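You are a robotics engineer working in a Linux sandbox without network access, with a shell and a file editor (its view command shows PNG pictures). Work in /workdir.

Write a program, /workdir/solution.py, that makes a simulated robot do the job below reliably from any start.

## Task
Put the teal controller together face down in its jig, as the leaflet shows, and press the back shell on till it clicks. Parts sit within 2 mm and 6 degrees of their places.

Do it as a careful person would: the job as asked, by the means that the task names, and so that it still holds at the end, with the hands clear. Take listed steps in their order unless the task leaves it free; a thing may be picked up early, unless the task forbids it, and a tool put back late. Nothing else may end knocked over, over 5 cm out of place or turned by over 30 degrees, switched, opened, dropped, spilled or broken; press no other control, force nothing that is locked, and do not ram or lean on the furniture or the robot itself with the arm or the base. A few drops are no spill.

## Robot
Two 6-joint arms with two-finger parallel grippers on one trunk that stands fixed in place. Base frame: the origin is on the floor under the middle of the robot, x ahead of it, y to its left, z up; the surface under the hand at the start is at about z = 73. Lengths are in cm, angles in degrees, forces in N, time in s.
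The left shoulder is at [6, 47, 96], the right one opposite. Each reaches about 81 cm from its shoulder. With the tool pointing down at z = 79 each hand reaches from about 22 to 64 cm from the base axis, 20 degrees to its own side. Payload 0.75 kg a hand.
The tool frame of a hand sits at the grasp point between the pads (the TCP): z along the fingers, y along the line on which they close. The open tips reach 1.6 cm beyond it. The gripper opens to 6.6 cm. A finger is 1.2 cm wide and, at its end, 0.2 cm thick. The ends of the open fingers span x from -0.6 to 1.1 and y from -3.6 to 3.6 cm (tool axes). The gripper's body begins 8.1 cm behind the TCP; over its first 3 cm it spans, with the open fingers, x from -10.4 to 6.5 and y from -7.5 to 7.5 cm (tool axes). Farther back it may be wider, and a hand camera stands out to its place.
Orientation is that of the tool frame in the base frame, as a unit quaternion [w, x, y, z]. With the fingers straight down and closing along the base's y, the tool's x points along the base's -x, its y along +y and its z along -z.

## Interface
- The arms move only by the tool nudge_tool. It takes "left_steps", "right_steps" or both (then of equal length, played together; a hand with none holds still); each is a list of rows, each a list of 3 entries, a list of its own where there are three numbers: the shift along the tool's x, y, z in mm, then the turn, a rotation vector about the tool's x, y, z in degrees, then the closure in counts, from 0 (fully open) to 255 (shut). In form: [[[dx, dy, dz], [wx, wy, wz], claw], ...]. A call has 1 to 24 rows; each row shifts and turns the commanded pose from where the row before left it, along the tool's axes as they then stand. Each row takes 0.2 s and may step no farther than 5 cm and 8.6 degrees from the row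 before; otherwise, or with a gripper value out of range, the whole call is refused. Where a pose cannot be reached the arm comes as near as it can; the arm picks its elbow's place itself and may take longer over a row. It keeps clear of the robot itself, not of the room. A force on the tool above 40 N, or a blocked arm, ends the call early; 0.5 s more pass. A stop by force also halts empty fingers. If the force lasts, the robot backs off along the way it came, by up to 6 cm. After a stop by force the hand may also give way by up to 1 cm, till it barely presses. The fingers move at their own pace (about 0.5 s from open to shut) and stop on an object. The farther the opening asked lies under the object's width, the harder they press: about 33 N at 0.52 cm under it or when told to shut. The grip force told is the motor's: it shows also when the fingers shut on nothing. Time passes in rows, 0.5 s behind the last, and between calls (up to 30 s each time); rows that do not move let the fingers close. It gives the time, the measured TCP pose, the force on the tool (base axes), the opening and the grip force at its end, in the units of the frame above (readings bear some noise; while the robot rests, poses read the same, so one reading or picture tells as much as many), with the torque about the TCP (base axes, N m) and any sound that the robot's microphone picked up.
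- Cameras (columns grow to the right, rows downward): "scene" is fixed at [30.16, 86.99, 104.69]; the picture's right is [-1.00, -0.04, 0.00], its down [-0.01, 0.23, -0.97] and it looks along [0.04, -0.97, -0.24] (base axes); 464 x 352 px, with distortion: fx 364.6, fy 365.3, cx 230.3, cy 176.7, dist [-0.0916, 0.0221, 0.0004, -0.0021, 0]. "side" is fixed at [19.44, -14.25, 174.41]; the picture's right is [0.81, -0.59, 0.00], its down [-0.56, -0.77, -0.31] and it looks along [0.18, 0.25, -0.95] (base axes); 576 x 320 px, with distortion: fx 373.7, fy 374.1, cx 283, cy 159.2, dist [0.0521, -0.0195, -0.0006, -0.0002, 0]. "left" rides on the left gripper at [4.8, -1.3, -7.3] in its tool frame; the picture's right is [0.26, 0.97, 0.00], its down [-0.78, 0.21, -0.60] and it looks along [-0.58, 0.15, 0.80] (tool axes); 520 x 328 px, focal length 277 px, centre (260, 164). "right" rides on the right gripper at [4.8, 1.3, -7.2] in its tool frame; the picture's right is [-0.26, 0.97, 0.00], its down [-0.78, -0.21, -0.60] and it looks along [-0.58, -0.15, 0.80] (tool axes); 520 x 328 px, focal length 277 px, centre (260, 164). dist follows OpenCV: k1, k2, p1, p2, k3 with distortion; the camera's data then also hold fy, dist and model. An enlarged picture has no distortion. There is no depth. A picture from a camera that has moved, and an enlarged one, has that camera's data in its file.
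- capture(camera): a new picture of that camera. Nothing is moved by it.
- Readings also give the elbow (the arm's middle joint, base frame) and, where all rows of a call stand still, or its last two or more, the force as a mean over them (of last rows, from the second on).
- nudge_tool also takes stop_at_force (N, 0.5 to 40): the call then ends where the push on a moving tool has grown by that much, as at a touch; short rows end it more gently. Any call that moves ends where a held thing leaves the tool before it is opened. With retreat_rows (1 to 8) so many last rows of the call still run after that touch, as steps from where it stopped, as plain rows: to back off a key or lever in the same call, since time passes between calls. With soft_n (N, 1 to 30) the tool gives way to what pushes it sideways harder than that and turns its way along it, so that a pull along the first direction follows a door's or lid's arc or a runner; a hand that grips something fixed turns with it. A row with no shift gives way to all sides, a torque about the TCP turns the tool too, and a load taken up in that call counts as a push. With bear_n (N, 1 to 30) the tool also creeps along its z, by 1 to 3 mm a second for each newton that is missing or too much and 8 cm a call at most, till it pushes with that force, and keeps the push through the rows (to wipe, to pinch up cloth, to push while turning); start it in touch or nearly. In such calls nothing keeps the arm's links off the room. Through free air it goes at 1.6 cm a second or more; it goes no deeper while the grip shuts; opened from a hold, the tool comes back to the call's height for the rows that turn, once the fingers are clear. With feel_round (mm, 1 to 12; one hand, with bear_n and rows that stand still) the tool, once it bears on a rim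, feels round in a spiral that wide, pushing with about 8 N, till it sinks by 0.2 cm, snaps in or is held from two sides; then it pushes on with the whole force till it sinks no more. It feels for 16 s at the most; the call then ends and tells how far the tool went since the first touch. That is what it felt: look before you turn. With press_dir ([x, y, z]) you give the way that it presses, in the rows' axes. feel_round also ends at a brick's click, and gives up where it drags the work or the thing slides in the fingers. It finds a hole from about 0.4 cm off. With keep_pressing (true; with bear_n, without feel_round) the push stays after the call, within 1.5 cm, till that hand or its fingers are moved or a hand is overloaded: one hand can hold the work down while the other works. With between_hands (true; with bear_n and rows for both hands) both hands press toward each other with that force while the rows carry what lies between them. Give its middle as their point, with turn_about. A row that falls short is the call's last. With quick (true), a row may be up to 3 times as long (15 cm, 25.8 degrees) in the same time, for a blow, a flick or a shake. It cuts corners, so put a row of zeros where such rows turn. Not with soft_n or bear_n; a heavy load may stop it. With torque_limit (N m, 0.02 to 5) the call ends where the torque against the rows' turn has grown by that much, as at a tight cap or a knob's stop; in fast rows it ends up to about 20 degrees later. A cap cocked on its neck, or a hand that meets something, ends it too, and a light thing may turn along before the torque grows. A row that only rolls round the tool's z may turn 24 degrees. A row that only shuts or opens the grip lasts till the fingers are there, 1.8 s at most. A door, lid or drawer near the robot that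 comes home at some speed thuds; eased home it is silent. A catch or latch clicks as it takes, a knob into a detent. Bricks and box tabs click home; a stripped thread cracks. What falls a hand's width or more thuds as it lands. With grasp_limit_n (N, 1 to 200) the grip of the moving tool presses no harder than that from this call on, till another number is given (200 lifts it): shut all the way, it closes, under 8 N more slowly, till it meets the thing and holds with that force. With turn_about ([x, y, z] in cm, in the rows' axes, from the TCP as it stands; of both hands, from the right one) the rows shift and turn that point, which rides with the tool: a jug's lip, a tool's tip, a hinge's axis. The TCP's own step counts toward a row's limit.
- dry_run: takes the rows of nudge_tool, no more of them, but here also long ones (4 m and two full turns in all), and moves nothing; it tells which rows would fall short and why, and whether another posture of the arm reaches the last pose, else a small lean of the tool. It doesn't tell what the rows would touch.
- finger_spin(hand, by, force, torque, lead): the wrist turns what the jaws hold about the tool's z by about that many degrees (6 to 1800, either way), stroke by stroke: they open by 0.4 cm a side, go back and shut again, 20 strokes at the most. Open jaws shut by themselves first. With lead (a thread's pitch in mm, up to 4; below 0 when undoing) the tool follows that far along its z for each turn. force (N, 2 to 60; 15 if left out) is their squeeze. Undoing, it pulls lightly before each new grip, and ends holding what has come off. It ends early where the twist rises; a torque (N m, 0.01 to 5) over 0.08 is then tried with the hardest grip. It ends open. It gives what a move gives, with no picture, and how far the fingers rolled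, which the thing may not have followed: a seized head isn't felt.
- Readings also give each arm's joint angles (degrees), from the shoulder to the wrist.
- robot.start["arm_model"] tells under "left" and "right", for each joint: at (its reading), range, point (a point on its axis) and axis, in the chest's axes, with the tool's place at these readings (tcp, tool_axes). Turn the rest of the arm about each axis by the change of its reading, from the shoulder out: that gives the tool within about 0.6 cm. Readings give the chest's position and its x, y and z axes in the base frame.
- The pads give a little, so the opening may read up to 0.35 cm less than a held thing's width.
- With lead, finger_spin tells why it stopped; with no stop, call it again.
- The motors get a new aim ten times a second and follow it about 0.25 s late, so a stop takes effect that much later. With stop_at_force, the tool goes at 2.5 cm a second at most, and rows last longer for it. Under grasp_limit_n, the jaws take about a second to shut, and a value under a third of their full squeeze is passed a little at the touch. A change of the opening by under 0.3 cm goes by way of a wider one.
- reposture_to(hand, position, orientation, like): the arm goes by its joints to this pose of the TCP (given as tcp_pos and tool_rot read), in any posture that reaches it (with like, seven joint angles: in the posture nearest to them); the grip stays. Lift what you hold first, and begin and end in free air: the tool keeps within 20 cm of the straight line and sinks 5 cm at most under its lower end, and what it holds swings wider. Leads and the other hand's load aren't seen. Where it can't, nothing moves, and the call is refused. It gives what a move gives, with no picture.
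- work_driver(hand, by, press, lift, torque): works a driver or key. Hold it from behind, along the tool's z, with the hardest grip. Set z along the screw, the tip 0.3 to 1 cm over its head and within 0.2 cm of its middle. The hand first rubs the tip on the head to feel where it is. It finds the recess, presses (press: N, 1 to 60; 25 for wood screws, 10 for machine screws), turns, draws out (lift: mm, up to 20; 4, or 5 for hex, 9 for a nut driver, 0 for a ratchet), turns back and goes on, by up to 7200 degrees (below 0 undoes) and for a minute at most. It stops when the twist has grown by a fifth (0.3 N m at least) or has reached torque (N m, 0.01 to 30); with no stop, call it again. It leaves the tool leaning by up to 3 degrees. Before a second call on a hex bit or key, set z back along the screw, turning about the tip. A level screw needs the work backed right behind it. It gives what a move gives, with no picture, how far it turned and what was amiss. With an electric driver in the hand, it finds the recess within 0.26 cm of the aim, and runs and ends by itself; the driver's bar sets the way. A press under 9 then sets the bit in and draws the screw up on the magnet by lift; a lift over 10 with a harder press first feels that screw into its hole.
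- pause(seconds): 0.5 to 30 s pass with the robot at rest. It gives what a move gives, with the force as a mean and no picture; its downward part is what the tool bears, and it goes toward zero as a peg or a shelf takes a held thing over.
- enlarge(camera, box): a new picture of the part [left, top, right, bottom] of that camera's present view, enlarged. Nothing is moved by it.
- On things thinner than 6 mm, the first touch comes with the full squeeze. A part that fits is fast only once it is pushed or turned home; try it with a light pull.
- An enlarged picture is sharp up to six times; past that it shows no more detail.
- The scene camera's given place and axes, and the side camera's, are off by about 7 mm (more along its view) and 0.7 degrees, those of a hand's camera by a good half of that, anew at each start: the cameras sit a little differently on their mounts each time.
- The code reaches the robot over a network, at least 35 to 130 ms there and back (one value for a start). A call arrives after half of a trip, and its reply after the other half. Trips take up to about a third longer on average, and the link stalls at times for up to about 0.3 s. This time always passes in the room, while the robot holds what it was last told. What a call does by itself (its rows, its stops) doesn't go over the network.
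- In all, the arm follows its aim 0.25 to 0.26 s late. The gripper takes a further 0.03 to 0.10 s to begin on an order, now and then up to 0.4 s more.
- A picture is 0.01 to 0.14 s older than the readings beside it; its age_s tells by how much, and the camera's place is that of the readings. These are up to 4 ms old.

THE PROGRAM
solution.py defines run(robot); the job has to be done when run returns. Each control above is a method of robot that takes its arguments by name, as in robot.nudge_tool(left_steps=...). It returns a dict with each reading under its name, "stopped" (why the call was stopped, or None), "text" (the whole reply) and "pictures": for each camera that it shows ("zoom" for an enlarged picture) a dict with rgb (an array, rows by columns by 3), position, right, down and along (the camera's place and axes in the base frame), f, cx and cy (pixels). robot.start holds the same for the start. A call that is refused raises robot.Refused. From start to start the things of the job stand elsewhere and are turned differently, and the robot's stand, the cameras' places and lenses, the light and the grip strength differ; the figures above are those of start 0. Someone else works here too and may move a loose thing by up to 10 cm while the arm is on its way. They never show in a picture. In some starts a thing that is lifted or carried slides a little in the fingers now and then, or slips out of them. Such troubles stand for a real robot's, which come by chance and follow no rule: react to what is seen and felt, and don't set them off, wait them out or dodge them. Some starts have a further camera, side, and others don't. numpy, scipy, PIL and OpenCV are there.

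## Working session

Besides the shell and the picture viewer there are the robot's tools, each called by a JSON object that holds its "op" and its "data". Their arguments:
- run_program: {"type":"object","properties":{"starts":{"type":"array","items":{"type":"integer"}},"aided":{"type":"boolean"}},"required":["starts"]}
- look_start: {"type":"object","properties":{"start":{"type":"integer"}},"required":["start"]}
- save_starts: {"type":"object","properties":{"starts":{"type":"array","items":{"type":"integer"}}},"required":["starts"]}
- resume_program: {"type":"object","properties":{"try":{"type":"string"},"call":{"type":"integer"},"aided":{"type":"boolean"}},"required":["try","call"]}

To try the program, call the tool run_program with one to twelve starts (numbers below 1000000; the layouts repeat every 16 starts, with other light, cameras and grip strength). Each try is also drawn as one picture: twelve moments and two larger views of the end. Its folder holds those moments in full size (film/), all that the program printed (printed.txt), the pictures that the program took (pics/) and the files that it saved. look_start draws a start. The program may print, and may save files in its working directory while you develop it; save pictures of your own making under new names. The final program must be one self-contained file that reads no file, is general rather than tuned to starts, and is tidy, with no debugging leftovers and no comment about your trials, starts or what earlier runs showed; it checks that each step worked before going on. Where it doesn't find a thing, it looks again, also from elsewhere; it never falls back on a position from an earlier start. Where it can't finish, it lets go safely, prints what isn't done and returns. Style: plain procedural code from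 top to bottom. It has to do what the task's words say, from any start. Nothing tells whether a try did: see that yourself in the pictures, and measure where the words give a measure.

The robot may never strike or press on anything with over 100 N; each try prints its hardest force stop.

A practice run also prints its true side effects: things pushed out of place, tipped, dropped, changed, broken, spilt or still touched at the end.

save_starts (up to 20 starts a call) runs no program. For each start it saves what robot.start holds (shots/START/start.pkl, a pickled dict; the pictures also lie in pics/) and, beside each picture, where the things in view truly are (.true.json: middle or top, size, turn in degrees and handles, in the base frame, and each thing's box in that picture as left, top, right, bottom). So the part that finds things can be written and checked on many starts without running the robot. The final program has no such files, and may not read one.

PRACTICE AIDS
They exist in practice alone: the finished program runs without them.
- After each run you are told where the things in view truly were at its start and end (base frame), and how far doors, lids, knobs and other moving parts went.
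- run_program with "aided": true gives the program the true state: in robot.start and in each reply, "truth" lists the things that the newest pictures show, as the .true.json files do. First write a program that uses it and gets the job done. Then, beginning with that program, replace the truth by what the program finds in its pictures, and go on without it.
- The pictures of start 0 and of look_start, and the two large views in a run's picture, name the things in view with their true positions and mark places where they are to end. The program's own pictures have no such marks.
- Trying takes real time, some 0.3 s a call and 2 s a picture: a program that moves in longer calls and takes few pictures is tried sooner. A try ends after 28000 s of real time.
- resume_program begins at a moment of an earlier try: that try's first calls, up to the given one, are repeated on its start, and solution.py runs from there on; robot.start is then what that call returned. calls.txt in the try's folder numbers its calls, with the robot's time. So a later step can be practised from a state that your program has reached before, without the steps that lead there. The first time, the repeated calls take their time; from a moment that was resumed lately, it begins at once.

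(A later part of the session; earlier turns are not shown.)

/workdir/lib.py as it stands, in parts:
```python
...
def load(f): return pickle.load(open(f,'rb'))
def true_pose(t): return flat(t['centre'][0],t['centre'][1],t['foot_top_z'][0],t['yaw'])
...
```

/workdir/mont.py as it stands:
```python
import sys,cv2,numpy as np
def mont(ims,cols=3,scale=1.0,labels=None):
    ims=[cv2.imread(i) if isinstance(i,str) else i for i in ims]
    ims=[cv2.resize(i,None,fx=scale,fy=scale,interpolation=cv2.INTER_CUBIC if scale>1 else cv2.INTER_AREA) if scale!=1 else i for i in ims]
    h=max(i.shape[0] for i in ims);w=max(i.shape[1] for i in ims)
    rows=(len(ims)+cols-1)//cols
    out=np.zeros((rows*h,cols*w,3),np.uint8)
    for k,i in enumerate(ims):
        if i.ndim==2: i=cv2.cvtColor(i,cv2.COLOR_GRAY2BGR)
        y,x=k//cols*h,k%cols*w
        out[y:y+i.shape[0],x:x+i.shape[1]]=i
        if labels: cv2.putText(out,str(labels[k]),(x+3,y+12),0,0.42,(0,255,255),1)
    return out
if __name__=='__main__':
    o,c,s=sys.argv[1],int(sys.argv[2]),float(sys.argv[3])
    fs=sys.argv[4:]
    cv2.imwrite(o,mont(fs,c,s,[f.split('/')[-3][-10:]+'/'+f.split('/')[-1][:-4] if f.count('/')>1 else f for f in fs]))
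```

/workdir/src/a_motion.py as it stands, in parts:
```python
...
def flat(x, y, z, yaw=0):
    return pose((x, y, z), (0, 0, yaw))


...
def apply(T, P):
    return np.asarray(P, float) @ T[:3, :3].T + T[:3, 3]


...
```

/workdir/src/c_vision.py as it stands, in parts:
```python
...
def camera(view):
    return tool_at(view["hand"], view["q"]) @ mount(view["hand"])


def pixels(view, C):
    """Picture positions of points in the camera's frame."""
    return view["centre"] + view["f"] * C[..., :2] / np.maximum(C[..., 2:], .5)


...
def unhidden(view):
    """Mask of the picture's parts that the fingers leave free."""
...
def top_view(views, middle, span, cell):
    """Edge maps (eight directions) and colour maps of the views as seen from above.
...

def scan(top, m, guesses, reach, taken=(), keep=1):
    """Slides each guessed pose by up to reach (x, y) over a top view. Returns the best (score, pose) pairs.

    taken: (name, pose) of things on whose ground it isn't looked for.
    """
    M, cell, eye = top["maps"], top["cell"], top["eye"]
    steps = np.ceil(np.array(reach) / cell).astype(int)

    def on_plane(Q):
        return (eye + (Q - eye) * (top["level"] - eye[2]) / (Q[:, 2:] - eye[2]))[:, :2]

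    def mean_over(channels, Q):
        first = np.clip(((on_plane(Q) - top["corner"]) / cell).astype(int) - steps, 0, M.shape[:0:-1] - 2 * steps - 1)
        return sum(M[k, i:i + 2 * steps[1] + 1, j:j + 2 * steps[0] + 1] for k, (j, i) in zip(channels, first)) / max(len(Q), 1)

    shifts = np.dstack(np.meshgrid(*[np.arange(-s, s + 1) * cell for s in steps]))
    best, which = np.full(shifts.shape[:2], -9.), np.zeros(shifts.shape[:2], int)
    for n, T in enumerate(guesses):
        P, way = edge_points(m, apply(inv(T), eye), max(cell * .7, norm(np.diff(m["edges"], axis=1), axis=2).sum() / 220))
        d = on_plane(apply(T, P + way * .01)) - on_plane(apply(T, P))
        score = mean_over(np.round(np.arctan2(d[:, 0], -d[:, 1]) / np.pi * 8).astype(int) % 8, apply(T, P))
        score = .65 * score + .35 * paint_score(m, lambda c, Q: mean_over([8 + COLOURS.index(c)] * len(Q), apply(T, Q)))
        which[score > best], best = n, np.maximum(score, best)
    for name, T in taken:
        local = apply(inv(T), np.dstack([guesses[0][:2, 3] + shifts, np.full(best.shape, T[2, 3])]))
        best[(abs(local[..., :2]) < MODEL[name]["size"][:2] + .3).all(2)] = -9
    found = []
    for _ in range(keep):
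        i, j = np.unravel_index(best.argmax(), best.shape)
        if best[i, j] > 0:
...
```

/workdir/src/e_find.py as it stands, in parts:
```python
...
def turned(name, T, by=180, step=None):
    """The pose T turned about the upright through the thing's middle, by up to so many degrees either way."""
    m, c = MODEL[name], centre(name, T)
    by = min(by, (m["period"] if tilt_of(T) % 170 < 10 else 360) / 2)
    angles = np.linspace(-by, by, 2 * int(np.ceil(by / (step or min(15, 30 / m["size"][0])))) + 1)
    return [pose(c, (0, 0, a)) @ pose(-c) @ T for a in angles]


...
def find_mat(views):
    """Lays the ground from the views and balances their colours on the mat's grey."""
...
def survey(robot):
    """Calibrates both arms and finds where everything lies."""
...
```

```bash
cd /workdir; for s in 4 1 2; do echo == $s; cut -c1-190 runs/017_start$s/log.txt; done; for s in 3 6 9 12 14; do echo == $s; grep -E "DEVIATE|STOP|cal |found|mat" runs/017_start$s/log.txt | cut -c1-170; done
```

```text
== 4
  40.8 c30 mat [43.2 -5.2] -91.0 [43.0, -6.0, 73.7] [array([0.96, 1.  , 1.04], dtype=float32), array([0.98, 1.  , 1.02], dtype=float32)] 0.7s
  46.3 c32 see#1 jig r r12.0 q 0.90 seen 0.81 paint 1.00 share 0.92 next 0.00 [47.13 -6.1  73.7 ] yaw -93.0 tilt 2.7 err [ 0.16 -0.13] yaw -3.0 tilt(true) 0 z 0.10 0.4s
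  54.3 c35 see#2 jig r r2.5 q 0.91 seen 0.82 paint 0.93 share 0.95 next 0.00 [47.78 -7.2  73.44] yaw -91.1 tilt 1.0 err [ 0.78 -1.18] yaw -1.1 tilt(true) 0 z -0.16 0.2s
  69.0 c39 see#3 jig r r2.5 q 0.93 seen 0.84 paint 1.00 share 0.79 next 0.00 [47.8  -7.01 73.67] yaw -91.5 tilt 0.2 err [ 0.8  -1.02] yaw -1.5 tilt(true) 0 z 0.07 0.2s
  85.4 c43 see#4 jig r r2.5 q 0.93 seen 0.84 paint 1.00 share 0.94 next 0.00 [47.24 -6.08 73.38] yaw -90.1 tilt 0.5 err [ 0.24 -0.08] yaw -0.1 tilt(true) 0 z -0.22 0.2s
  92.1 c46 see#5 jig r r2.5 q 0.90 seen 0.81 paint 1.00 share 0.91 next 0.00 [47.17 -6.16 73.54] yaw -89.8 tilt 0.7 err [ 0.17 -0.17] yaw 0.2 tilt(true) 0 z -0.06 0.2s
 103.2 c49 see#6 jig r r2.5 q 0.90 seen 0.84 paint 0.41 share 0.80 next 0.00 [47.82 -6.93 73.53] yaw -91.1 tilt 0.5 err [ 0.82 -0.93] yaw -1.1 tilt(true) 0 z -0.07 0.2s
 113.8 c53 see#7 jig l r12.0 q 0.92 seen 0.83 paint 0.91 share 0.95 next 0.00 [47.11 -5.78 72.77] yaw -89.6 tilt 1.9 err [0.09 0.2 ] yaw 0.4 tilt(true) 0 z -0.83 0.4s
 122.1 c56 see#8 jig l r2.5 q 0.92 seen 0.83 paint 0.89 share 0.96 next 0.00 [47.15 -6.04 73.92] yaw -89.2 tilt 0.6 err [ 0.14 -0.04] yaw 0.8 tilt(true) 0 z 0.32 0.2s
 137.5 c60 see#9 jig l r2.5 q 0.91 seen 0.82 paint 1.00 share 0.78 next 0.00 [46.83 -6.14 73.67] yaw -89.8 tilt 0.1 err [-0.16 -0.14] yaw 0.2 tilt(true) 0 z 0.07 0.2s
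 155.5 c65 see#10 jig l r2.5 q 0.92 seen 0.83 paint 0.68 share 0.93 next 0.00 [46.82 -6.32 73.59] yaw -89.7 tilt 0.3 err [-0.18 -0.32] yaw 0.3 tilt(true) 0 z -0.01 0.2s
 167.8 c69 see#11 jig l r2.5 q 0.92 seen 0.83 paint 1.00 share 0.98 next 0.00 [46.96 -6.26 73.59] yaw -90.1 tilt 0.2 err [-0.04 -0.26] yaw -0.1 tilt(true) 0 z -0.01 0.2s
 179.8 c73 see#12 jig l r2.5 q 0.91 seen 0.82 paint 0.74 share 0.95 next 0.00 [46.92 -6.23 73.56] yaw -89.8 tilt 0.3 err [-0.08 -0.22] yaw 0.2 tilt(true) 0 z -0.04 0.2s
 179.8 c73 mat [43.6 -6. ] -91.0 [43.0, -6.0, 73.7] [array([0.96, 1.  , 1.03], dtype=float32), array([0.98, 1.  , 1.03], dtype=float32)] 0.7s
 179.8 c73 cal left [-0.47 -0.22 -0.59  2.13  0.68 -1.23  0.01  0.13  0.21  0.35  0.34  0.03  0.05 -0.27  0.4  -0.08  0.03  0.07]
 179.8 c73 cal right [ 1.1  -1.52  0.08 -2.99 -0.31 -0.66 -0.07 -0.12 -0.17 -0.7   1.08  0.06  0.25 -0.11 -0.3  -0.06  0.3   0.49]
 179.8 c73 found jig [46.93 -6.23 73.6 ] -90 err [-0.07 -0.23] yaw 0.2 tilt(true) 0 z -0.00
 179.8 c73 found front [43.8  8.8 73.6] 4 err [-0.2 -0.1] yaw 0.3 tilt(true) 0 z 0.00
 179.8 c73 found board [ 52.4 -25.8  74.5] -95 err [-0.1 -0.3] yaw 2.3 tilt(true) 0 z 0.00
 179.8 c73 found sheet [35.4 -4.2 74.5] -95 err [-0.1 -0.2] yaw -1.0 tilt(true) 0 z 0.00
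 179.8 c73 found back [ 30.6 -26.4  73.6] -56 err [ 0.  -0.4] yaw 0.3 tilt(true) 0 z 0.00
 179.8 c73 found battery [ 46.6 -38.6  73.6] 0 err [-0.2 -0.3] yaw 2.0 tilt(true) 0 z 0.00
 179.8 c73 found motor [ 51.2 -37.   73.6] 60 err [-0.1 -0.4] yaw 3.0 tilt(true) 0 z 0.00
 179.8 c73 found purple [34.8 18.2 73.6] -90 err [ 6.1 21.9] yaw -0.0 tilt(true) 0 z 0.00
 179.8 c73 found orange [38.4 25.4 73.6] -90 err [0.2 0. ] yaw 0.0 tilt(true) 0 z 0.00
 179.8 c73 found white [32.  26.8 73.6] -90 err [0.2 0. ] yaw -0.0 tilt(true) 0 z 0.00
 179.8 c73 found yellow [28.6 -4.  73.6] -90 err [ -6.1 -22.2] yaw 0.0 tilt(true) 0 z 0.00
 179.8 c73 found key [32.6 10.  73.6] -120 err [ 0.  -0.1] yaw -26.0 tilt(true) 0 z 0.00
== 1
  43.8 c30 mat [48.8 20.4] -92.5 [48.0, 19.0, 73.7] [array([0.99, 0.97, 1.04], dtype=float32), array([0.98, 0.98, 1.05], dtype=float32)] 0.7s
  50.8 c32 see#1 jig r r12.0 q 0.93 seen 0.84 paint 1.00 share 1.00 next 0.00 [57.51 23.79 73.84] yaw -81.6 tilt 1.4 err [-0.08  0.47] yaw 1.4 tilt(true) 0 z 0.24 0.5s
  64.0 c36 see#2 jig r r2.5 q 0.92 seen 0.83 paint 1.00 share 1.00 next 0.00 [57.01 23.16 73.76] yaw -80.6 tilt 0.6 err [-0.59 -0.15] yaw 2.4 tilt(true) 0 z 0.16 0.2s
  73.8 c39 see#3 jig r r2.5 q 0.93 seen 0.84 paint 1.00 share 1.00 next 0.00 [58.25 22.88 74.12] yaw -82.3 tilt 0.7 err [ 0.65 -0.43] yaw 0.7 tilt(true) 0 z 0.52 0.2s
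  81.5 c42 see#4 jig r r2.5 q 0.91 seen 0.82 paint 1.00 share 1.00 next 0.00 [59.16 21.89 73.62] yaw -83.7 tilt 0.2 err [ 1.55 -1.41] yaw -0.7 tilt(true) 0 z 0.02 0.2s
  89.9 c45 see#5 jig r r2.5 q 0.92 seen 0.83 paint 1.00 share 1.00 next 0.00 [60.95 20.44 73.68] yaw -84.9 tilt 0.2 err [ 3.35 -2.86] yaw -1.9 tilt(true) 0 z 0.08 0.2s
  95.0 c47 see#6 jig r r2.5 q 0.93 seen 0.84 paint 1.00 share 1.00 next 0.00 [60.47 20.85 73.58] yaw -84.6 tilt 0.2 err [ 2.87 -2.44] yaw -1.6 tilt(true) 0 z -0.02 0.2s
 103.4 c50 see#7 jig l r12.0 q 0.89 seen 0.80 paint 1.00 share 0.77 next 0.00 [58.32 23.1  73.81] yaw -85.0 tilt 3.7 err [ 0.66 -0.22] yaw -2.0 tilt(true) 0 z 0.21 0.4s
 111.8 c53 see#8 jig l r2.5 q 0.90 seen 0.81 paint 0.66 share 0.91 next 0.00 [57.09 23.71 73.52] yaw -82.0 tilt 0.6 err [-0.51  0.4 ] yaw 1.0 tilt(true) 0 z -0.08 0.2s
 119.4 c56 see#9 jig l r2.5 q 0.90 seen 0.81 paint 0.83 share 1.00 next 0.00 [57.17 23.38 73.42] yaw -81.8 tilt 0.4 err [-0.43  0.09] yaw 1.2 tilt(true) 0 z -0.18 0.3s
 128.8 c59 see#10 jig l r2.5 q 0.91 seen 0.82 paint 1.00 share 0.82 next 0.00 [57.14 23.67 73.73] yaw -81.6 tilt 0.3 err [-0.45  0.37] yaw 1.4 tilt(true) 0 z 0.13 0.2s
 140.1 c62 see#11 jig l r2.5 q 0.90 seen 0.81 paint 1.00 share 0.82 next 0.00 [57.46 23.33 73.72] yaw -82.3 tilt 0.5 err [-0.15  0.04] yaw 0.7 tilt(true) 0 z 0.12 0.2s
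 147.7 c65 see#12 jig l r2.5 q 0.91 seen 0.82 paint 0.74 share 0.91 next 0.00 [57.38 23.6  73.55] yaw -82.0 tilt 0.5 err [-0.23  0.3 ] yaw 1.0 tilt(true) 0 z -0.05 0.2s
 147.7 c65 mat [47.6 19.2] -89.5 [48.0, 19.0, 73.7] [array([0.99, 0.97, 1.04], dtype=float32), array([0.98, 0.98, 1.05], dtype=float32)] 0.8s
 147.7 c65 cal left [-1.   -1.61  0.44  1.37  1.83  1.86  0.16 -0.26 -0.08  0.44  1.02  0.06 -0.06  0.43  0.23  0.5   0.1  -0.26]
 147.7 c65 cal right [ 0.99 -0.36 -0.54 -2.98  1.1   2.53 -0.05  0.25 -0.01 -0.27  0.53  0.06  0.05  0.13 -0.38  0.21 -0.05  0.13]
 147.7 c65 found jig [57.36 23.53 73.6 ] -82 err [-0.25  0.23] yaw 0.9 tilt(true) 0 z -0.00
 147.7 c65 found front [58.  44.6 73.6] -94 err [-0.8  0.2] yaw 0.7 tilt(true) 0 z 0.00
 147.7 c65 found board [57.4 -0.4 74.5] -95 err [-0.1  0.1] yaw 2.3 tilt(true) 0 z 0.00
 147.7 c65 found sheet [40.2 21.  74.5] -95 err [-0.3  0. ] yaw -1.0 tilt(true) 0 z 0.00
 147.7 c65 found back [40.8 -5.8 73.6] -60 err [-0.1  0. ] yaw 0.0 tilt(true) 0 z 0.00
 147.7 c65 found battery [ 49.8 -13.2  73.6] 90 err [-0.2  0.2] yaw 3.0 tilt(true) 0 z 0.00
 147.7 c65 found motor [42.4  9.6 73.6] -15 err [-0.3 -0.1] yaw -1.0 tilt(true) 0 z 0.00
 147.7 c65 found purple [47.8 34.2 73.6] -90 err [-0.4  0.2] yaw 0.0 tilt(true) 0 z 0.00
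 147.7 c65 found orange [33.2 29.  73.6] -90 err [-0.5  0. ] yaw 0.0 tilt(true) 0 z 0.00
 147.7 c65 found white [32.6 15.8 73.6] -90 err [-0.3 -0.2] yaw 0.0 tilt(true) 0 z 0.00
 147.7 c65 found yellow [43.6 34.4 73.6] -90 err [-0.5  0.2] yaw -0.0 tilt(true) 0 z 0.00
 147.7 c65 found key [46.2 21.6 73.6] -120 err [-0.4  0. ] yaw -25.0 tilt(true) 0 z 0.00
== 2
  42.4 c30 mat [ 48.4 -10.8] -91.0 [48.0, -11.0, 73.7] [array([1.02, 1.  , 0.98], dtype=float32), array([1.08, 1.  , 0.94], dtype=float32)] 0.8s
  48.1 c32 see#1 jig r r12.0 q 0.93 seen 0.84 paint 1.00 share 0.92 next 0.00 [56.94 -6.19 73.66] yaw -74.0 tilt 0.5 err [ 0.24 -0.  ] yaw -1.0 tilt(true) 0 z 0.06 0.4s
  58.0 c35 see#2 jig r r2.5 q 0.93 seen 0.84 paint 0.92 share 0.98 next 0.00 [56.7  -6.35 73.59] yaw -73.7 tilt 0.2 err [-0.   -0.14] yaw -0.7 tilt(true) 0 z -0.01 0.2s
  74.5 c39 see#3 jig r r2.5 q 0.93 seen 0.84 paint 1.00 share 0.80 next 0.00 [56.66 -6.57 73.77] yaw -74.0 tilt 0.1 err [-0.04 -0.37] yaw -1.0 tilt(true) 0 z 0.17 0.2s
  92.2 c44 see#4 jig r r2.5 q 0.92 seen 0.83 paint 0.95 share 0.93 next 0.00 [55.83 -5.01 73.57] yaw -72.1 tilt 0.1 err [-0.87  1.19] yaw 0.9 tilt(true) 0 z -0.03 0.2s
 110.2 c49 see#5 jig r r2.5 q 0.93 seen 0.84 paint 0.76 share 0.98 next 0.00 [55.97 -5.13 73.57] yaw -72.4 tilt 0.5 err [-0.73  1.06] yaw 0.6 tilt(true) 0 z -0.03 0.2s
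 122.7 c53 see#6 jig r r2.5 q 0.93 seen 0.84 paint 1.00 share 0.97 next 0.00 [55.85 -5.11 73.61] yaw -72.2 tilt 0.2 err [-0.85  1.09] yaw 0.8 tilt(true) 0 z 0.01 0.2s
 132.0 c56 see#7 jig l r12.0 q 0.88 seen 0.79 paint 1.00 share 0.95 next 0.00 [56.5  -6.47 72.96] yaw -78.3 tilt 4.7 err [-0.26 -0.32] yaw -5.3 tilt(true) 0 z -0.64 0.4s
 140.1 c59 see#8 jig l r2.5 q 0.87 seen 0.78 paint 1.00 share 0.90 next 0.00 [57.14 -6.13 73.55] yaw -73.2 tilt 0.4 err [0.44 0.07] yaw -0.2 tilt(true) 0 z -0.05 0.2s
 144.3 c61 see#9 jig l r2.5 q 0.90 seen 0.81 paint 0.89 share 0.96 next 0.00 [56.78 -6.59 73.53] yaw -73.7 tilt 0.2 err [ 0.09 -0.38] yaw -0.7 tilt(true) 0 z -0.07 0.2s
 159.8 c65 see#10 jig l r2.5 q 0.89 seen 0.80 paint 1.00 share 0.78 next 0.00 [56.8  -6.48 73.58] yaw -73.7 tilt 0.1 err [ 0.1  -0.28] yaw -0.7 tilt(true) 0 z -0.02 0.2s
 164.4 c67 see#11 jig l r2.5 q 0.88 seen 0.79 paint 0.67 share 0.91 next 0.00 [56.73 -6.4  73.56] yaw -73.3 tilt 0.2 err [ 0.03 -0.21] yaw -0.3 tilt(true) 0 z -0.04 0.2s
 172.1 c70 see#12 jig l r2.5 q 0.89 seen 0.80 paint 0.96 share 0.96 next 0.00 [56.73 -6.39 73.6 ] yaw -73.4 tilt 0.4 err [ 0.02 -0.19] yaw -0.4 tilt(true) 0 z -0.00 0.2s
 172.1 c70 mat [ 48.  -11.2] -89.5 [48.0, -11.0, 73.7] [array([1.02, 1.  , 0.98], dtype=float32), array([1.08, 1.  , 0.94], dtype=float32)] 0.8s
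 172.1 c70 cal left [-0.78 -0.77  0.24  3.05 -0.51  3.66 -0.01  0.23  0.28  0.48  0.39  0.04 -0.    0.21 -0.09 -0.37 -0.07 -0.26]
 172.1 c70 cal right [ 0.1  -0.43 -0.24 -0.16  0.51 -0.32 -0.01 -0.18 -0.09 -0.45  0.2   0.01 -0.11 -0.24  0.63  0.47 -0.04  0.26]
 172.1 c70 found jig [56.7  -6.36 73.6 ] -73 err [-0.   -0.16] yaw -0.4 tilt(true) 0 z -0.00
 172.1 c70 found front [56.4 15.8 73.6] -176 err [-0.2 -0. ] yaw 0.3 tilt(true) 0 z 0.00
 172.1 c70 found board [ 57.6 -30.8  74.5] -95 err [ 0.1 -0.3] yaw 2.3 tilt(true) 0 z 0.00
 172.1 c70 found sheet [40.4 -9.2 74.5] -95 err [-0.1 -0.2] yaw -1.0 tilt(true) 0 z 0.00
 172.1 c70 found back [ 35.6 -28.   73.6] -86 err [ 0.  -0.3] yaw -0.7 tilt(true) 0 z 0.00
 172.1 c70 found battery [ 50.  -21.   73.6] 90 err [-0.2 -0.2] yaw 5.0 tilt(true) 0 z 0.00
 172.1 c70 found motor [ 53.  -44.4  73.6] -165 err [ 0.  -0.3] yaw 3.0 tilt(true) 0 z 0.00
 172.1 c70 found purple [44.4  2.6 73.6] -90 err [-0.1 -0.1] yaw 0.0 tilt(true) 0 z 0.00
 172.1 c70 found orange [45.8 22.4 73.6] -90 err [0. 0.] yaw 0.0 tilt(true) 0 z 0.00
 172.1 c70 found white [51.4  7.6 73.6] -90 err [0.1 0. ] yaw 0.0 tilt(true) 0 z 0.00
 172.1 c70 found yellow [30.   9.8 73.6] -90 err [-0.1  0.1] yaw 0.0 tilt(true) 81 z 1.00
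 172.1 c70 found key [44.8 14.2 73.6] -60 err [0. 0.] yaw 27.0 tilt(true) 0 z 0.00
== 3
  42.8 c30 mat [47.2 -6.8] -89.5 [48.0, -6.0, 73.7] [array([1.02, 0.99, 0.99], dtype=float32), array([0.98, 1.  , 1.02], dtype=float32)] 0.7s
 158.4 c67 mat [48.4 -5.6] -89.5 [48.0, -6.0, 73.7] [array([1.02, 0.99, 0.99], dtype=float32), array([0.98, 1.  , 1.02], dtype=float32)] 0.7s
 158.4 c67 cal left [ 0.61 -1.12 -0.31 -3.08  0.77  1.22  0.02  0.01 -0.06  0.66  0.85 -0.03 -0.05  0.3  -0.38  0.01 -0.6  -0.15]
 158.4 c67 cal right [ 0.85 -0.7  -0.03 -0.81 -1.91 -1.36  0.01 -0.03 -0.05 -0.53  0.35  0.05  0.28  0.02  0.34 -0.42 -0.12 -0.05]
 158.4 c67 found jig [52.3  -5.52 73.6 ] -89 err [0.3  0.48] yaw 0.5 tilt(true) 0 z -0.00
 158.4 c67 found front [57.6 13.6 73.6] -86 err [0.1 0.6] yaw -1.7 tilt(true) 0 z 0.00
 158.4 c67 found board [ 58.  -25.   74.5] -95 err [0.5 0.5] yaw 2.3 tilt(true) 0 z 0.00
 158.4 c67 found sheet [40.8 -3.6 74.5] -95 err [0.3 0.4] yaw -1.0 tilt(true) 0 z 0.00
 158.4 c67 found back [ 50.4 -31.8  73.6] -90 err [0.8 0.3] yaw 1.0 tilt(true) 0 z 0.00
 158.4 c67 found battery [60.2 -6.  73.6] -30 err [0.1 0.5] yaw 1.0 tilt(true) 0 z 0.00
 158.4 c67 found motor [ 36.6 -14.2  73.6] -30 err [0.3 0.2] yaw 6.0 tilt(true) 0 z 0.00
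 158.4 c67 found purple [38.2 29.2 73.6] -90 err [0.1 0.6] yaw 0.0 tilt(true) 0 z 0.00
 158.4 c67 found orange [36.  22.6 73.6] -90 err [0.2 0.6] yaw 0.0 tilt(true) 0 z 0.00
 158.4 c67 found white [50.6 20.4 73.6] -90 err [0.2 0.7] yaw -0.0 tilt(true) 0 z 0.00
 158.4 c67 found yellow [36.6  6.6 73.6] -90 err [0.3 0.4] yaw 0.0 tilt(true) 0 z 0.00
 158.4 c67 found key [31.6 -8.4 73.6] -75 err [-0.   0.1] yaw 9.0 tilt(true) 28 z 0.80
== 6
  45.0 c30 mat [48.   0.4] -92.5 [48.0, -1.0, 73.7] [array([1.02, 0.98, 0.99], dtype=float32), array([1.02, 0.99, 0.99], dtype=float32)] 0.7s
 159.1 c66 mat [48.  -1.2] -89.5 [48.0, -1.0, 73.7] [array([1.02, 0.99, 0.99], dtype=float32), array([1.02, 0.99, 1.  ], dtype=float32)] 0.7s
 159.1 c66 cal left [-1.51 -0.49  0.15  5.21 -0.08 -0.29  0.1   0.06 -0.13  0.54 -0.2   0.09 -0.25 -0.06 -0.25  0.04  0.32 -0.66]
 159.1 c66 cal right [ 0.73 -0.55  0.07 -2.99  0.39 -1.02  0.07  0.06  0.24 -0.9   0.34  0.04  0.17  0.03  0.52  0.2  -0.06 -0.12]
 159.1 c66 found jig [53.11  6.71 73.6 ] -89 err [ 0.11 -0.29] yaw -0.0 tilt(true) 0 z 0.00
 159.1 c66 found front [35.6 30.8 73.6] -124 err [ 0.  -0.2] yaw 0.7 tilt(true) 0 z 0.00
 159.1 c66 found board [ 57.6 -21.   74.5] -95 err [ 0.1 -0.5] yaw 2.3 tilt(true) 0 z 0.00
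 159.1 c66 found sheet [40.6  0.6 74.5] -95 err [ 0.1 -0.4] yaw -1.0 tilt(true) 0 z 0.00
 159.1 c66 found back [ 36.  -28.   73.6] -116 err [ 0.  -0.4] yaw 1.3 tilt(true) 0 z 0.00
 159.1 c66 found battery [ 33.8 -17.   73.6] 165 err [-0.1 -0.3] yaw 4.0 tilt(true) 0 z 0.00
 159.1 c66 found motor [ 44.8 -10.8  73.6] 75 err [ 0.  -0.4] yaw 2.0 tilt(true) 0 z 0.00
 159.1 c66 found purple [33.8 -1.8 73.6] -90 err [ 0.  -0.2] yaw 0.0 tilt(true) 0 z 0.00
 159.1 c66 found orange [52.  24.6 73.6] -90 err [ 0.2 -0.3] yaw -0.0 tilt(true) 0 z 0.00
 159.1 c66 found white [54.8 29.2 73.6] -90 err [ 0.3 -0.2] yaw 0.0 tilt(true) 0 z 0.00
 159.1 c66 found yellow [60.6 -2.8 73.6] -90 err [ 0.3 -0.4] yaw 0.0 tilt(true) 0 z 0.00
 159.1 c66 found key [47.8 27.2 73.6] -120 err [ 0.1 -0.2] yaw -33.0 tilt(true) 0 z 0.00
== 9
  40.2 c30 mat [43.2 -7.2] -91.0 [43.0, -6.0, 73.7] [array([1.01, 1.  , 0.99], dtype=float32), array([1.04, 1.  , 0.96], dtype=float32)] 0.8s
 162.8 c71 mat [42.8 -5.6] -89.5 [43.0, -6.0, 73.7] [array([1.01, 1.  , 0.99], dtype=float32), array([1.04, 1.  , 0.96], dtype=float32)] 0.8s
 162.8 c71 cal left [-0.27 -1.07  0.5  -0.67  2.39 -0.78 -0.04  0.22  0.17  0.5   0.56  0.02  0.18 -0.05  0.58  0.73  0.12 -0.35]
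 162.8 c71 cal right [ 0.66 -1.91  0.95  1.39 -1.95  0.08 -0.11 -0.24 -0.03 -1.09  0.53  0.04  0.23 -0.04 -0.04 -0.35  0.11  0.18]
 162.8 c71 found jig [46.54 -5.45 73.6 ] -89 err [-0.46  0.55] yaw 0.9 tilt(true) 0 z 0.00
 162.8 c71 found front [52.2 18.  73.6] -77 err [-0.9  0.9] yaw -0.1 tilt(true) 0 z 0.00
 162.8 c71 found board [ 52.4 -25.2  74.5] -95 err [-0.1  0.3] yaw 2.3 tilt(true) 0 z 0.00
 162.8 c71 found sheet [35.  -3.8 74.5] -95 err [-0.5  0.2] yaw -1.0 tilt(true) 0 z 0.00
 162.8 c71 found back [ 33.4 -33.8  73.6] -146 err [ 0.1 -0.1] yaw -0.7 tilt(true) 0 z 0.00
 162.8 c71 found battery [ 44.2 -26.4  73.6] -15 err [-0.2  0.2] yaw 5.0 tilt(true) 0 z 0.00
 162.8 c71 found motor [ 33.6 -14.6  73.6] -150 err [-0.4  0.1] yaw 0.0 tilt(true) 0 z 0.00
 162.8 c71 found purple [39.2 16.2 73.6] -90 err [-0.7  0.6] yaw -0.0 tilt(true) 0 z 0.00
 162.8 c71 found orange [30.6  5.2 73.6] -90 err [-0.5  0.4] yaw 0.0 tilt(true) 0 z 0.00
 162.8 c71 found white [23.2  9.2 73.6] -90 err [-4.2 16.9] yaw 0.0 tilt(true) 0 z 0.00
 162.8 c71 found yellow [45.2  8.4 73.6] -90 err [-0.6  0.7] yaw 0.0 tilt(true) 0 z 0.00
 162.8 c71 found key [28.  21.6 73.6] -135 err [-0.9  0.6] yaw 42.0 tilt(true) 0 z 0.00
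== 12
  40.2 c30 mat [42.8 -5.6] -91.0 [43.0, -6.0, 73.7] [array([0.95, 0.98, 1.08], dtype=float32), array([0.93, 0.98, 1.11], dtype=float32)] 0.7s
 152.4 c67 mat [43.2 -6. ] -89.5 [43.0, -6.0, 73.7] [array([0.95, 0.98, 1.07], dtype=float32), array([0.93, 0.98, 1.1 ], dtype=float32)] 0.8s
 152.4 c67 cal left [ 0.49 -0.66 -0.06 -1.86  1.57 -1.36  0.03 -0.09 -0.02  0.86  0.15 -0.03 -0.15  0.    0.54  0.32  0.23 -0.19]
 152.4 c67 cal right [ 0.78 -1.21 -0.05 -1.36 -0.12  1.36 -0.01  0.06  0.07 -0.7   0.87  0.05 -0.16 -0.02 -0.51  0.16 -0.07  0.02]
 152.4 c67 found jig [46.1  4.4 73.6] -102 err [-0.21  0.2 ] yaw 0.5 tilt(true) 0 z -0.00
 152.4 c67 found front [44.4 25.6 73.6] 99 err [-0.4  0.4] yaw -2.4 tilt(true) 0 z 0.00
 152.4 c67 found board [ 52.6 -25.4  74.5] -95 err [0.1 0.1] yaw 2.3 tilt(true) 0 z 0.00
 152.4 c67 found sheet [35.4 -3.8 74.5] -95 err [-0.1  0.2] yaw -1.0 tilt(true) 0 z 0.00
 152.4 c67 found back [ 33.8 -30.   73.6] -163 err [0.1 0. ] yaw -0.9 tilt(true) 0 z 0.00
 152.4 c67 found battery [ 51.4 -35.4  73.6] -120 err [0.1 0.1] yaw -2.0 tilt(true) 0 z 0.00
 152.4 c67 found motor [ 35.  -15.2  73.6] -105 err [-0.2  0.1] yaw 3.0 tilt(true) 0 z 0.00
 152.4 c67 found purple [52.  18.2 73.6] -90 err [-0.2  0.3] yaw 0.0 tilt(true) 0 z 0.00
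 152.4 c67 found orange [ 27.6 -11.8  73.6] -90 err [-0.2  0. ] yaw -0.0 tilt(true) 0 z 0.00
 152.4 c67 found white [37.  13.6 73.6] -90 err [-0.2  0.3] yaw -0.0 tilt(true) 0 z 0.00
 152.4 c67 found yellow [30.  17.4 73.6] -90 err [-0.2  0.2] yaw -0.0 tilt(true) 0 z 0.00
 152.4 c67 found key [55.8  0.4 73.6] -120 err [0.  0.2] yaw -7.0 tilt(true) 0 z 0.00
== 14
  42.5 c30 mat [47.6 -2. ] -88.0 [48.0, -1.0, 73.7] [array([1.  , 1.  , 0.99], dtype=float32), array([0.94, 1.  , 1.08], dtype=float32)] 0.7s
 162.0 c67 mat [48.4 -0.8] -89.5 [48.0, -1.0, 73.7] [array([1., 1., 1.], dtype=float32), array([0.94, 1.  , 1.08], dtype=float32)] 0.7s
 162.0 c67 cal left [ 1.05 -0.39 -0.44 -2.88 -0.13  2.72 -0.02  0.1  -0.06  0.6   0.29 -0.06  0.53  0.15  0.8  -0.09  0.08  0.03]
 162.0 c67 cal right [-0.51 -0.58 -0.28  1.83  0.34  2.72  0.08 -0.08  0.06 -0.33  0.45 -0.03 -0.16  0.13  0.58  0.13 -0.09  0.27]
 162.0 c67 found jig [52.17 -0.88 73.6 ] -90 err [0.17 0.12] yaw -0.1 tilt(true) 0 z 0.00
 162.0 c67 found front [43.  31.2 73.6] -171 err [0.2 0.2] yaw 0.6 tilt(true) 0 z 0.00
 162.0 c67 found board [ 57.8 -20.4  74.5] -95 err [0.3 0.1] yaw 2.3 tilt(true) 0 z 0.00
 162.0 c67 found sheet [40.6  1.2 74.5] -95 err [0.1 0.2] yaw -1.0 tilt(true) 0 z 0.00
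 162.0 c67 found back [ 55.  -33.4  73.6] -17 err [ 0.6 -0.1] yaw -0.1 tilt(true) 0 z 0.00
 162.0 c67 found battery [ 46.6 -17.   73.6] 15 err [0.1 0. ] yaw -5.0 tilt(true) 0 z 0.00
 162.0 c67 found motor [ 64.8 -25.   73.6] -45 err [0.4 0.1] yaw -7.0 tilt(true) 21 z 0.60
 162.0 c67 found purple [41.2 -8.4 73.6] -90 err [0.2 0. ] yaw 0.0 tilt(true) 0 z 0.00
 162.0 c67 found orange [60.4 26.2 73.6] -90 err [0.4 0.2] yaw 0.0 tilt(true) 0 z 0.00
 162.0 c67 found white [32.8 -2.8 73.6] -90 err [0.1 0.2] yaw 0.0 tilt(true) 0 z 0.00
 162.0 c67 found yellow [50.4 21.2 73.6] -90 err [0.4 0.2] yaw 0.0 tilt(true) 0 z 0.00
 162.0 c67 found key [33.2 21.8 73.6] -60 err [0.3 0.3] yaw 5.0 tilt(true) 0 z 0.00
```

```bash
cd /workdir; cat > t8.py <<'E'
from lib import *
def setup(d):
    S=load(d+'/survey.pkl')
    for h in HANDS: ARM[h]=dict(cal=S['cal'][h],shifts=[],focal=276.7,balance=np.ones(3,'f4'))
    views=S['views']
    for v in views: v['image']=v['image'].astype('f4'); v['free']=unhidden(v)
    find_mat(views)
    return S,views
def mosaic(views,cell=.1):
    X,Y=np.meshgrid(np.arange(18,75,cell),np.arange(-55,60,cell)); tot=0;W=0
    for v in views:
        C=apply(inv(camera(v)),np.dstack([X,Y,X*0+74.5])); u=(pixels(v,C)-.5).astype('f4')
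        w=cv2.remap(v['free'],u,None,cv2.INTER_NEAREST)*((camera(v)[2,3]-74.5)/norm(C,axis=2))**10*(C[...,2]>1)
        tot=tot+cv2.remap(v['image']*ARM[v['hand']]['balance'],u,None,cv2.INTER_LINEAR)*w[...,None]; W=W+w
    return np.clip(tot/(W[...,None]+1e-12),0,255).astype('u1').transpose(1,0,2)[::-1,::-1,::-1]
if __name__=='__main__':
    ims=[]
    for s in sys.argv[1:]:
        S,views=setup(s); ims.append(mosaic(views))
    cv2.imwrite('v/mos.png',np.vstack(ims))
E
python3 t8.py runs/017_start4 runs/017_start9
```

```text
(no output)
```

View /workdir/v/mos.png

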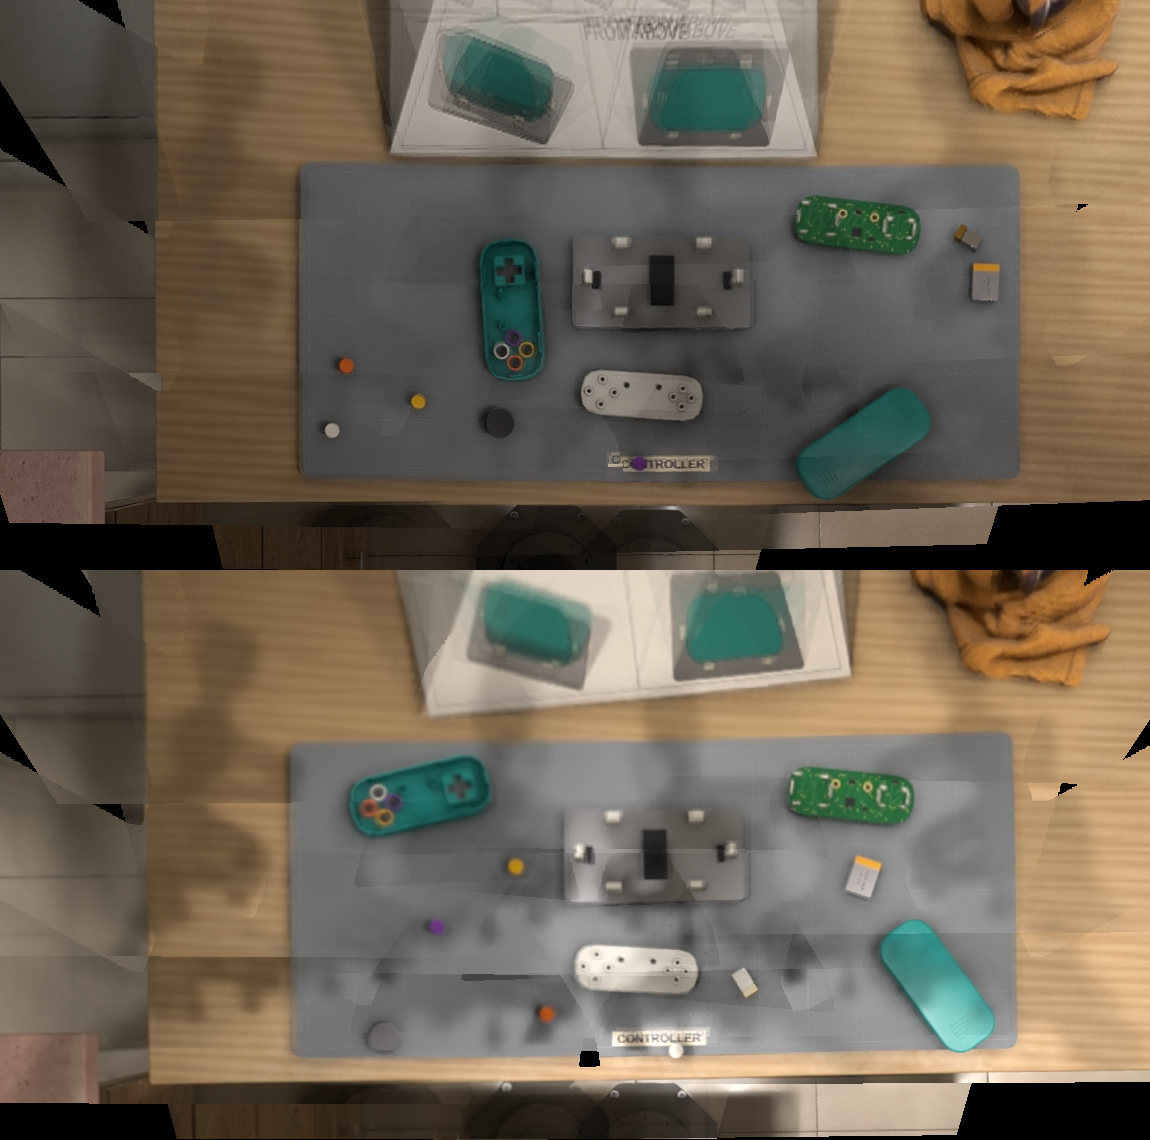

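```bash
cd /workdir; python3 - <<'E'
import re
s=open('src/c_vision.py').read()
s=s.replace('''def scan(top, m, guesses, reach, taken=(), keep=1):''','''def scan(top, m, guesses, reach, taken=(), keep=1, painted=.35):''')
s=s.replace('''    taken: (name, pose) of things on whose ground it isn't looked for.
''','''    taken: (name, pose) of things on whose ground it isn't looked for; painted: the colours' share in the score.
''')
s=s.replace('''score = .65 * score + .35 * paint_score''','''score = (1 - painted) * score + painted * paint_score''')
open('src/c_vision.py','w').write(s)
E
cat > t9.py <<'E'
from t8 import *
for d in sorted(glob.glob('runs/01[47]_*')):
    if not os.path.exists(d+'/survey.pkl'): continue
    S,views=setup(d)
    middle = np.r_[ROOM["mat"][:2, 3], FIELD[2]]
    top=top_view(views, middle, (29, 49), .2)
    tr=S['truth']
    taken=[(n,true_pose(tr[n])) for n in ('jig','front','board','sheet','back')]
    out=d[5:]
    for name in list(MODEL)[5:]:
        m=MODEL[name]
        guess = flat(*middle[:2], MAT_TOP, -90)
        out+='\n  %-8s'%name
        for p in (.35,.6,.8):
            f=scan(top,m,turned(name,guess),(17.5,37.5),taken,keep=4,painted=p)
            good=[s for s,T in f if norm(T[:2,3]-tr[name]['centre'][:2])<1.6]; bad=[s for s,T in f if norm(T[:2,3]-tr[name]['centre'][:2])>=1.6]
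            out+='  %.2f/%.2f'%(max(good+[0]),max(bad+[0]))
    print(out)
E
python3 t9.py | awk '/start/{printf "\n%s\n",$0;next}{printf "%s |",$0; if(++n%4==0)printf "\n"}' | tr -s ' '
```

```text
014_start1
 battery 0.78/0.52 0.86/0.70 0.93/0.85 | motor 0.83/0.63 0.90/0.77 0.95/0.89 | purple 0.80/0.81 0.88/0.50 0.94/0.00 | orange 1.11/0.82 1.07/0.52 1.03/0.00 |
 white 0.86/0.59 0.92/0.64 0.96/0.81 | yellow 1.16/0.76 1.10/0.56 1.05/0.61 | key 1.10/0.36 1.06/0.42 1.03/0.53 |
014_start4
 battery 0.90/0.59 0.94/0.74 0.97/0.87 |
 motor 0.82/0.63 0.89/0.77 0.94/0.89 | purple 0.83/0.89 0.90/0.55 0.95/0.27 | orange 1.15/0.90 1.09/0.57 1.05/0.37 | white 1.24/0.67 1.15/0.74 1.07/0.87 |
 yellow 1.24/0.89 1.15/0.59 1.07/0.61 | key 1.09/0.40 1.06/0.45 1.03/0.57 |
014_start5
 battery 0.91/0.54 0.95/0.72 0.97/0.86 | motor 0.86/0.69 0.91/0.81 0.96/0.90 |
 purple 0.83/0.79 0.89/0.49 0.95/0.00 | orange 1.14/0.74 1.09/0.46 1.04/0.34 | white 1.03/0.84 1.02/0.81 1.01/0.91 | yellow 1.09/0.79 1.05/0.79 1.03/0.78 |
 key 1.09/0.44 1.06/0.58 1.03/0.73 |
014_start9
 battery 0.94/0.46 0.96/0.67 0.98/0.84 | motor 0.70/0.67 0.00/0.80 0.00/0.90 | purple 0.77/0.70 0.86/0.43 0.93/0.00 |
 orange 0.98/0.71 0.99/0.45 0.99/0.00 | white 0.73/0.66 0.82/0.75 0.89/0.88 | yellow 1.05/0.63 1.03/0.48 1.02/0.54 | key 0.57/0.42 0.00/0.57 0.00/0.71 |

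017_start1
 battery 0.75/0.52 0.85/0.71 0.92/0.85 | motor 0.83/0.63 0.89/0.77 0.95/0.89 | purple 0.81/0.79 0.88/0.48 0.94/0.00 | orange 1.09/0.80 1.06/0.50 1.03/0.00 |
 white 0.86/0.57 0.91/0.63 0.96/0.80 | yellow 1.14/0.74 1.08/0.54 1.04/0.60 | key 1.09/0.34 1.05/0.42 1.03/0.53 |
017_start12
 battery 0.93/0.54 0.96/0.72 0.98/0.86 |
 motor 0.99/0.74 1.00/0.84 1.00/0.92 | purple 0.94/0.89 0.96/0.55 0.98/0.00 | orange 1.08/0.89 1.05/0.56 1.02/0.30 | white 1.24/0.75 1.15/0.85 1.07/0.92 |
 yellow 1.22/0.89 1.13/0.75 1.07/0.75 | key 1.16/0.46 1.10/0.55 1.05/0.69 |
017_start14
 battery 0.88/0.53 0.93/0.71 0.96/0.85 | motor 0.74/0.62 0.84/0.77 0.92/0.88 |
 purple 0.85/0.77 0.91/0.47 0.95/0.24 | orange 1.06/0.78 1.04/0.49 1.02/0.00 | white 0.88/0.69 0.93/0.81 0.96/0.90 | yellow 1.12/0.72 1.07/0.45 1.04/0.46 |
 key 0.95/0.47 0.97/0.65 0.98/0.82 |
017_start2
 battery 0.76/0.54 0.85/0.72 0.92/0.86 | motor 0.88/0.63 0.92/0.77 0.96/0.88 | purple 0.89/0.74 0.94/0.45 0.97/0.00 |
 orange 1.05/0.75 1.03/0.47 1.01/0.00 | white 1.09/0.58 1.05/0.63 1.03/0.79 | yellow 0.00/0.92 0.00/0.85 0.51/0.83 | key 1.02/0.45 1.02/0.56 1.01/0.76 |

017_start3
 battery 0.87/0.50 0.92/0.69 0.96/0.84 | motor 1.02/0.65 1.01/0.78 1.01/0.89 | purple 0.91/0.84 0.94/0.52 0.97/0.00 | orange 1.15/0.87 1.10/0.56 1.05/0.00 |
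 white 1.13/0.80 1.08/0.87 1.04/0.94 | yellow 1.17/0.81 1.08/0.69 1.03/0.70 | key 0.94/0.38 0.96/0.58 0.98/0.78 |
017_start4
 battery 0.90/0.58 0.94/0.74 0.97/0.87 |
 motor 0.82/0.63 0.89/0.77 0.95/0.89 | purple 0.87/0.86 0.92/0.53 0.96/0.27 | orange 1.14/0.88 1.08/0.56 1.04/0.00 | white 1.20/0.64 1.12/0.75 1.06/0.88 |
 yellow 1.21/0.85 1.13/0.60 1.07/0.61 | key 1.10/0.45 1.06/0.53 1.03/0.59 |
017_start6
 battery 0.76/0.49 0.75/0.64 0.00/0.82 | motor 0.75/0.59 0.82/0.73 0.87/0.87 |
 purple 0.84/0.81 0.90/0.50 0.95/0.00 | orange 1.08/0.82 1.05/0.51 1.02/0.00 | white 1.14/0.61 1.07/0.72 1.01/0.86 | yellow 1.05/0.82 1.03/0.53 1.01/0.54 |
 key 1.19/0.40 1.12/0.56 1.06/0.72 |
017_start9
 battery 0.95/0.47 0.97/0.68 0.98/0.84 | motor 0.69/0.68 0.00/0.80 0.00/0.90 | purple 0.78/0.69 0.86/0.43 0.93/0.43 |
 orange 0.97/0.70 0.98/0.44 0.99/0.00 | white 0.74/0.63 0.79/0.76 0.84/0.88 | yellow 1.04/0.62 1.03/0.47 1.01/0.53 | key 0.54/0.40 0.00/0.58 0.00/0.73 |
```

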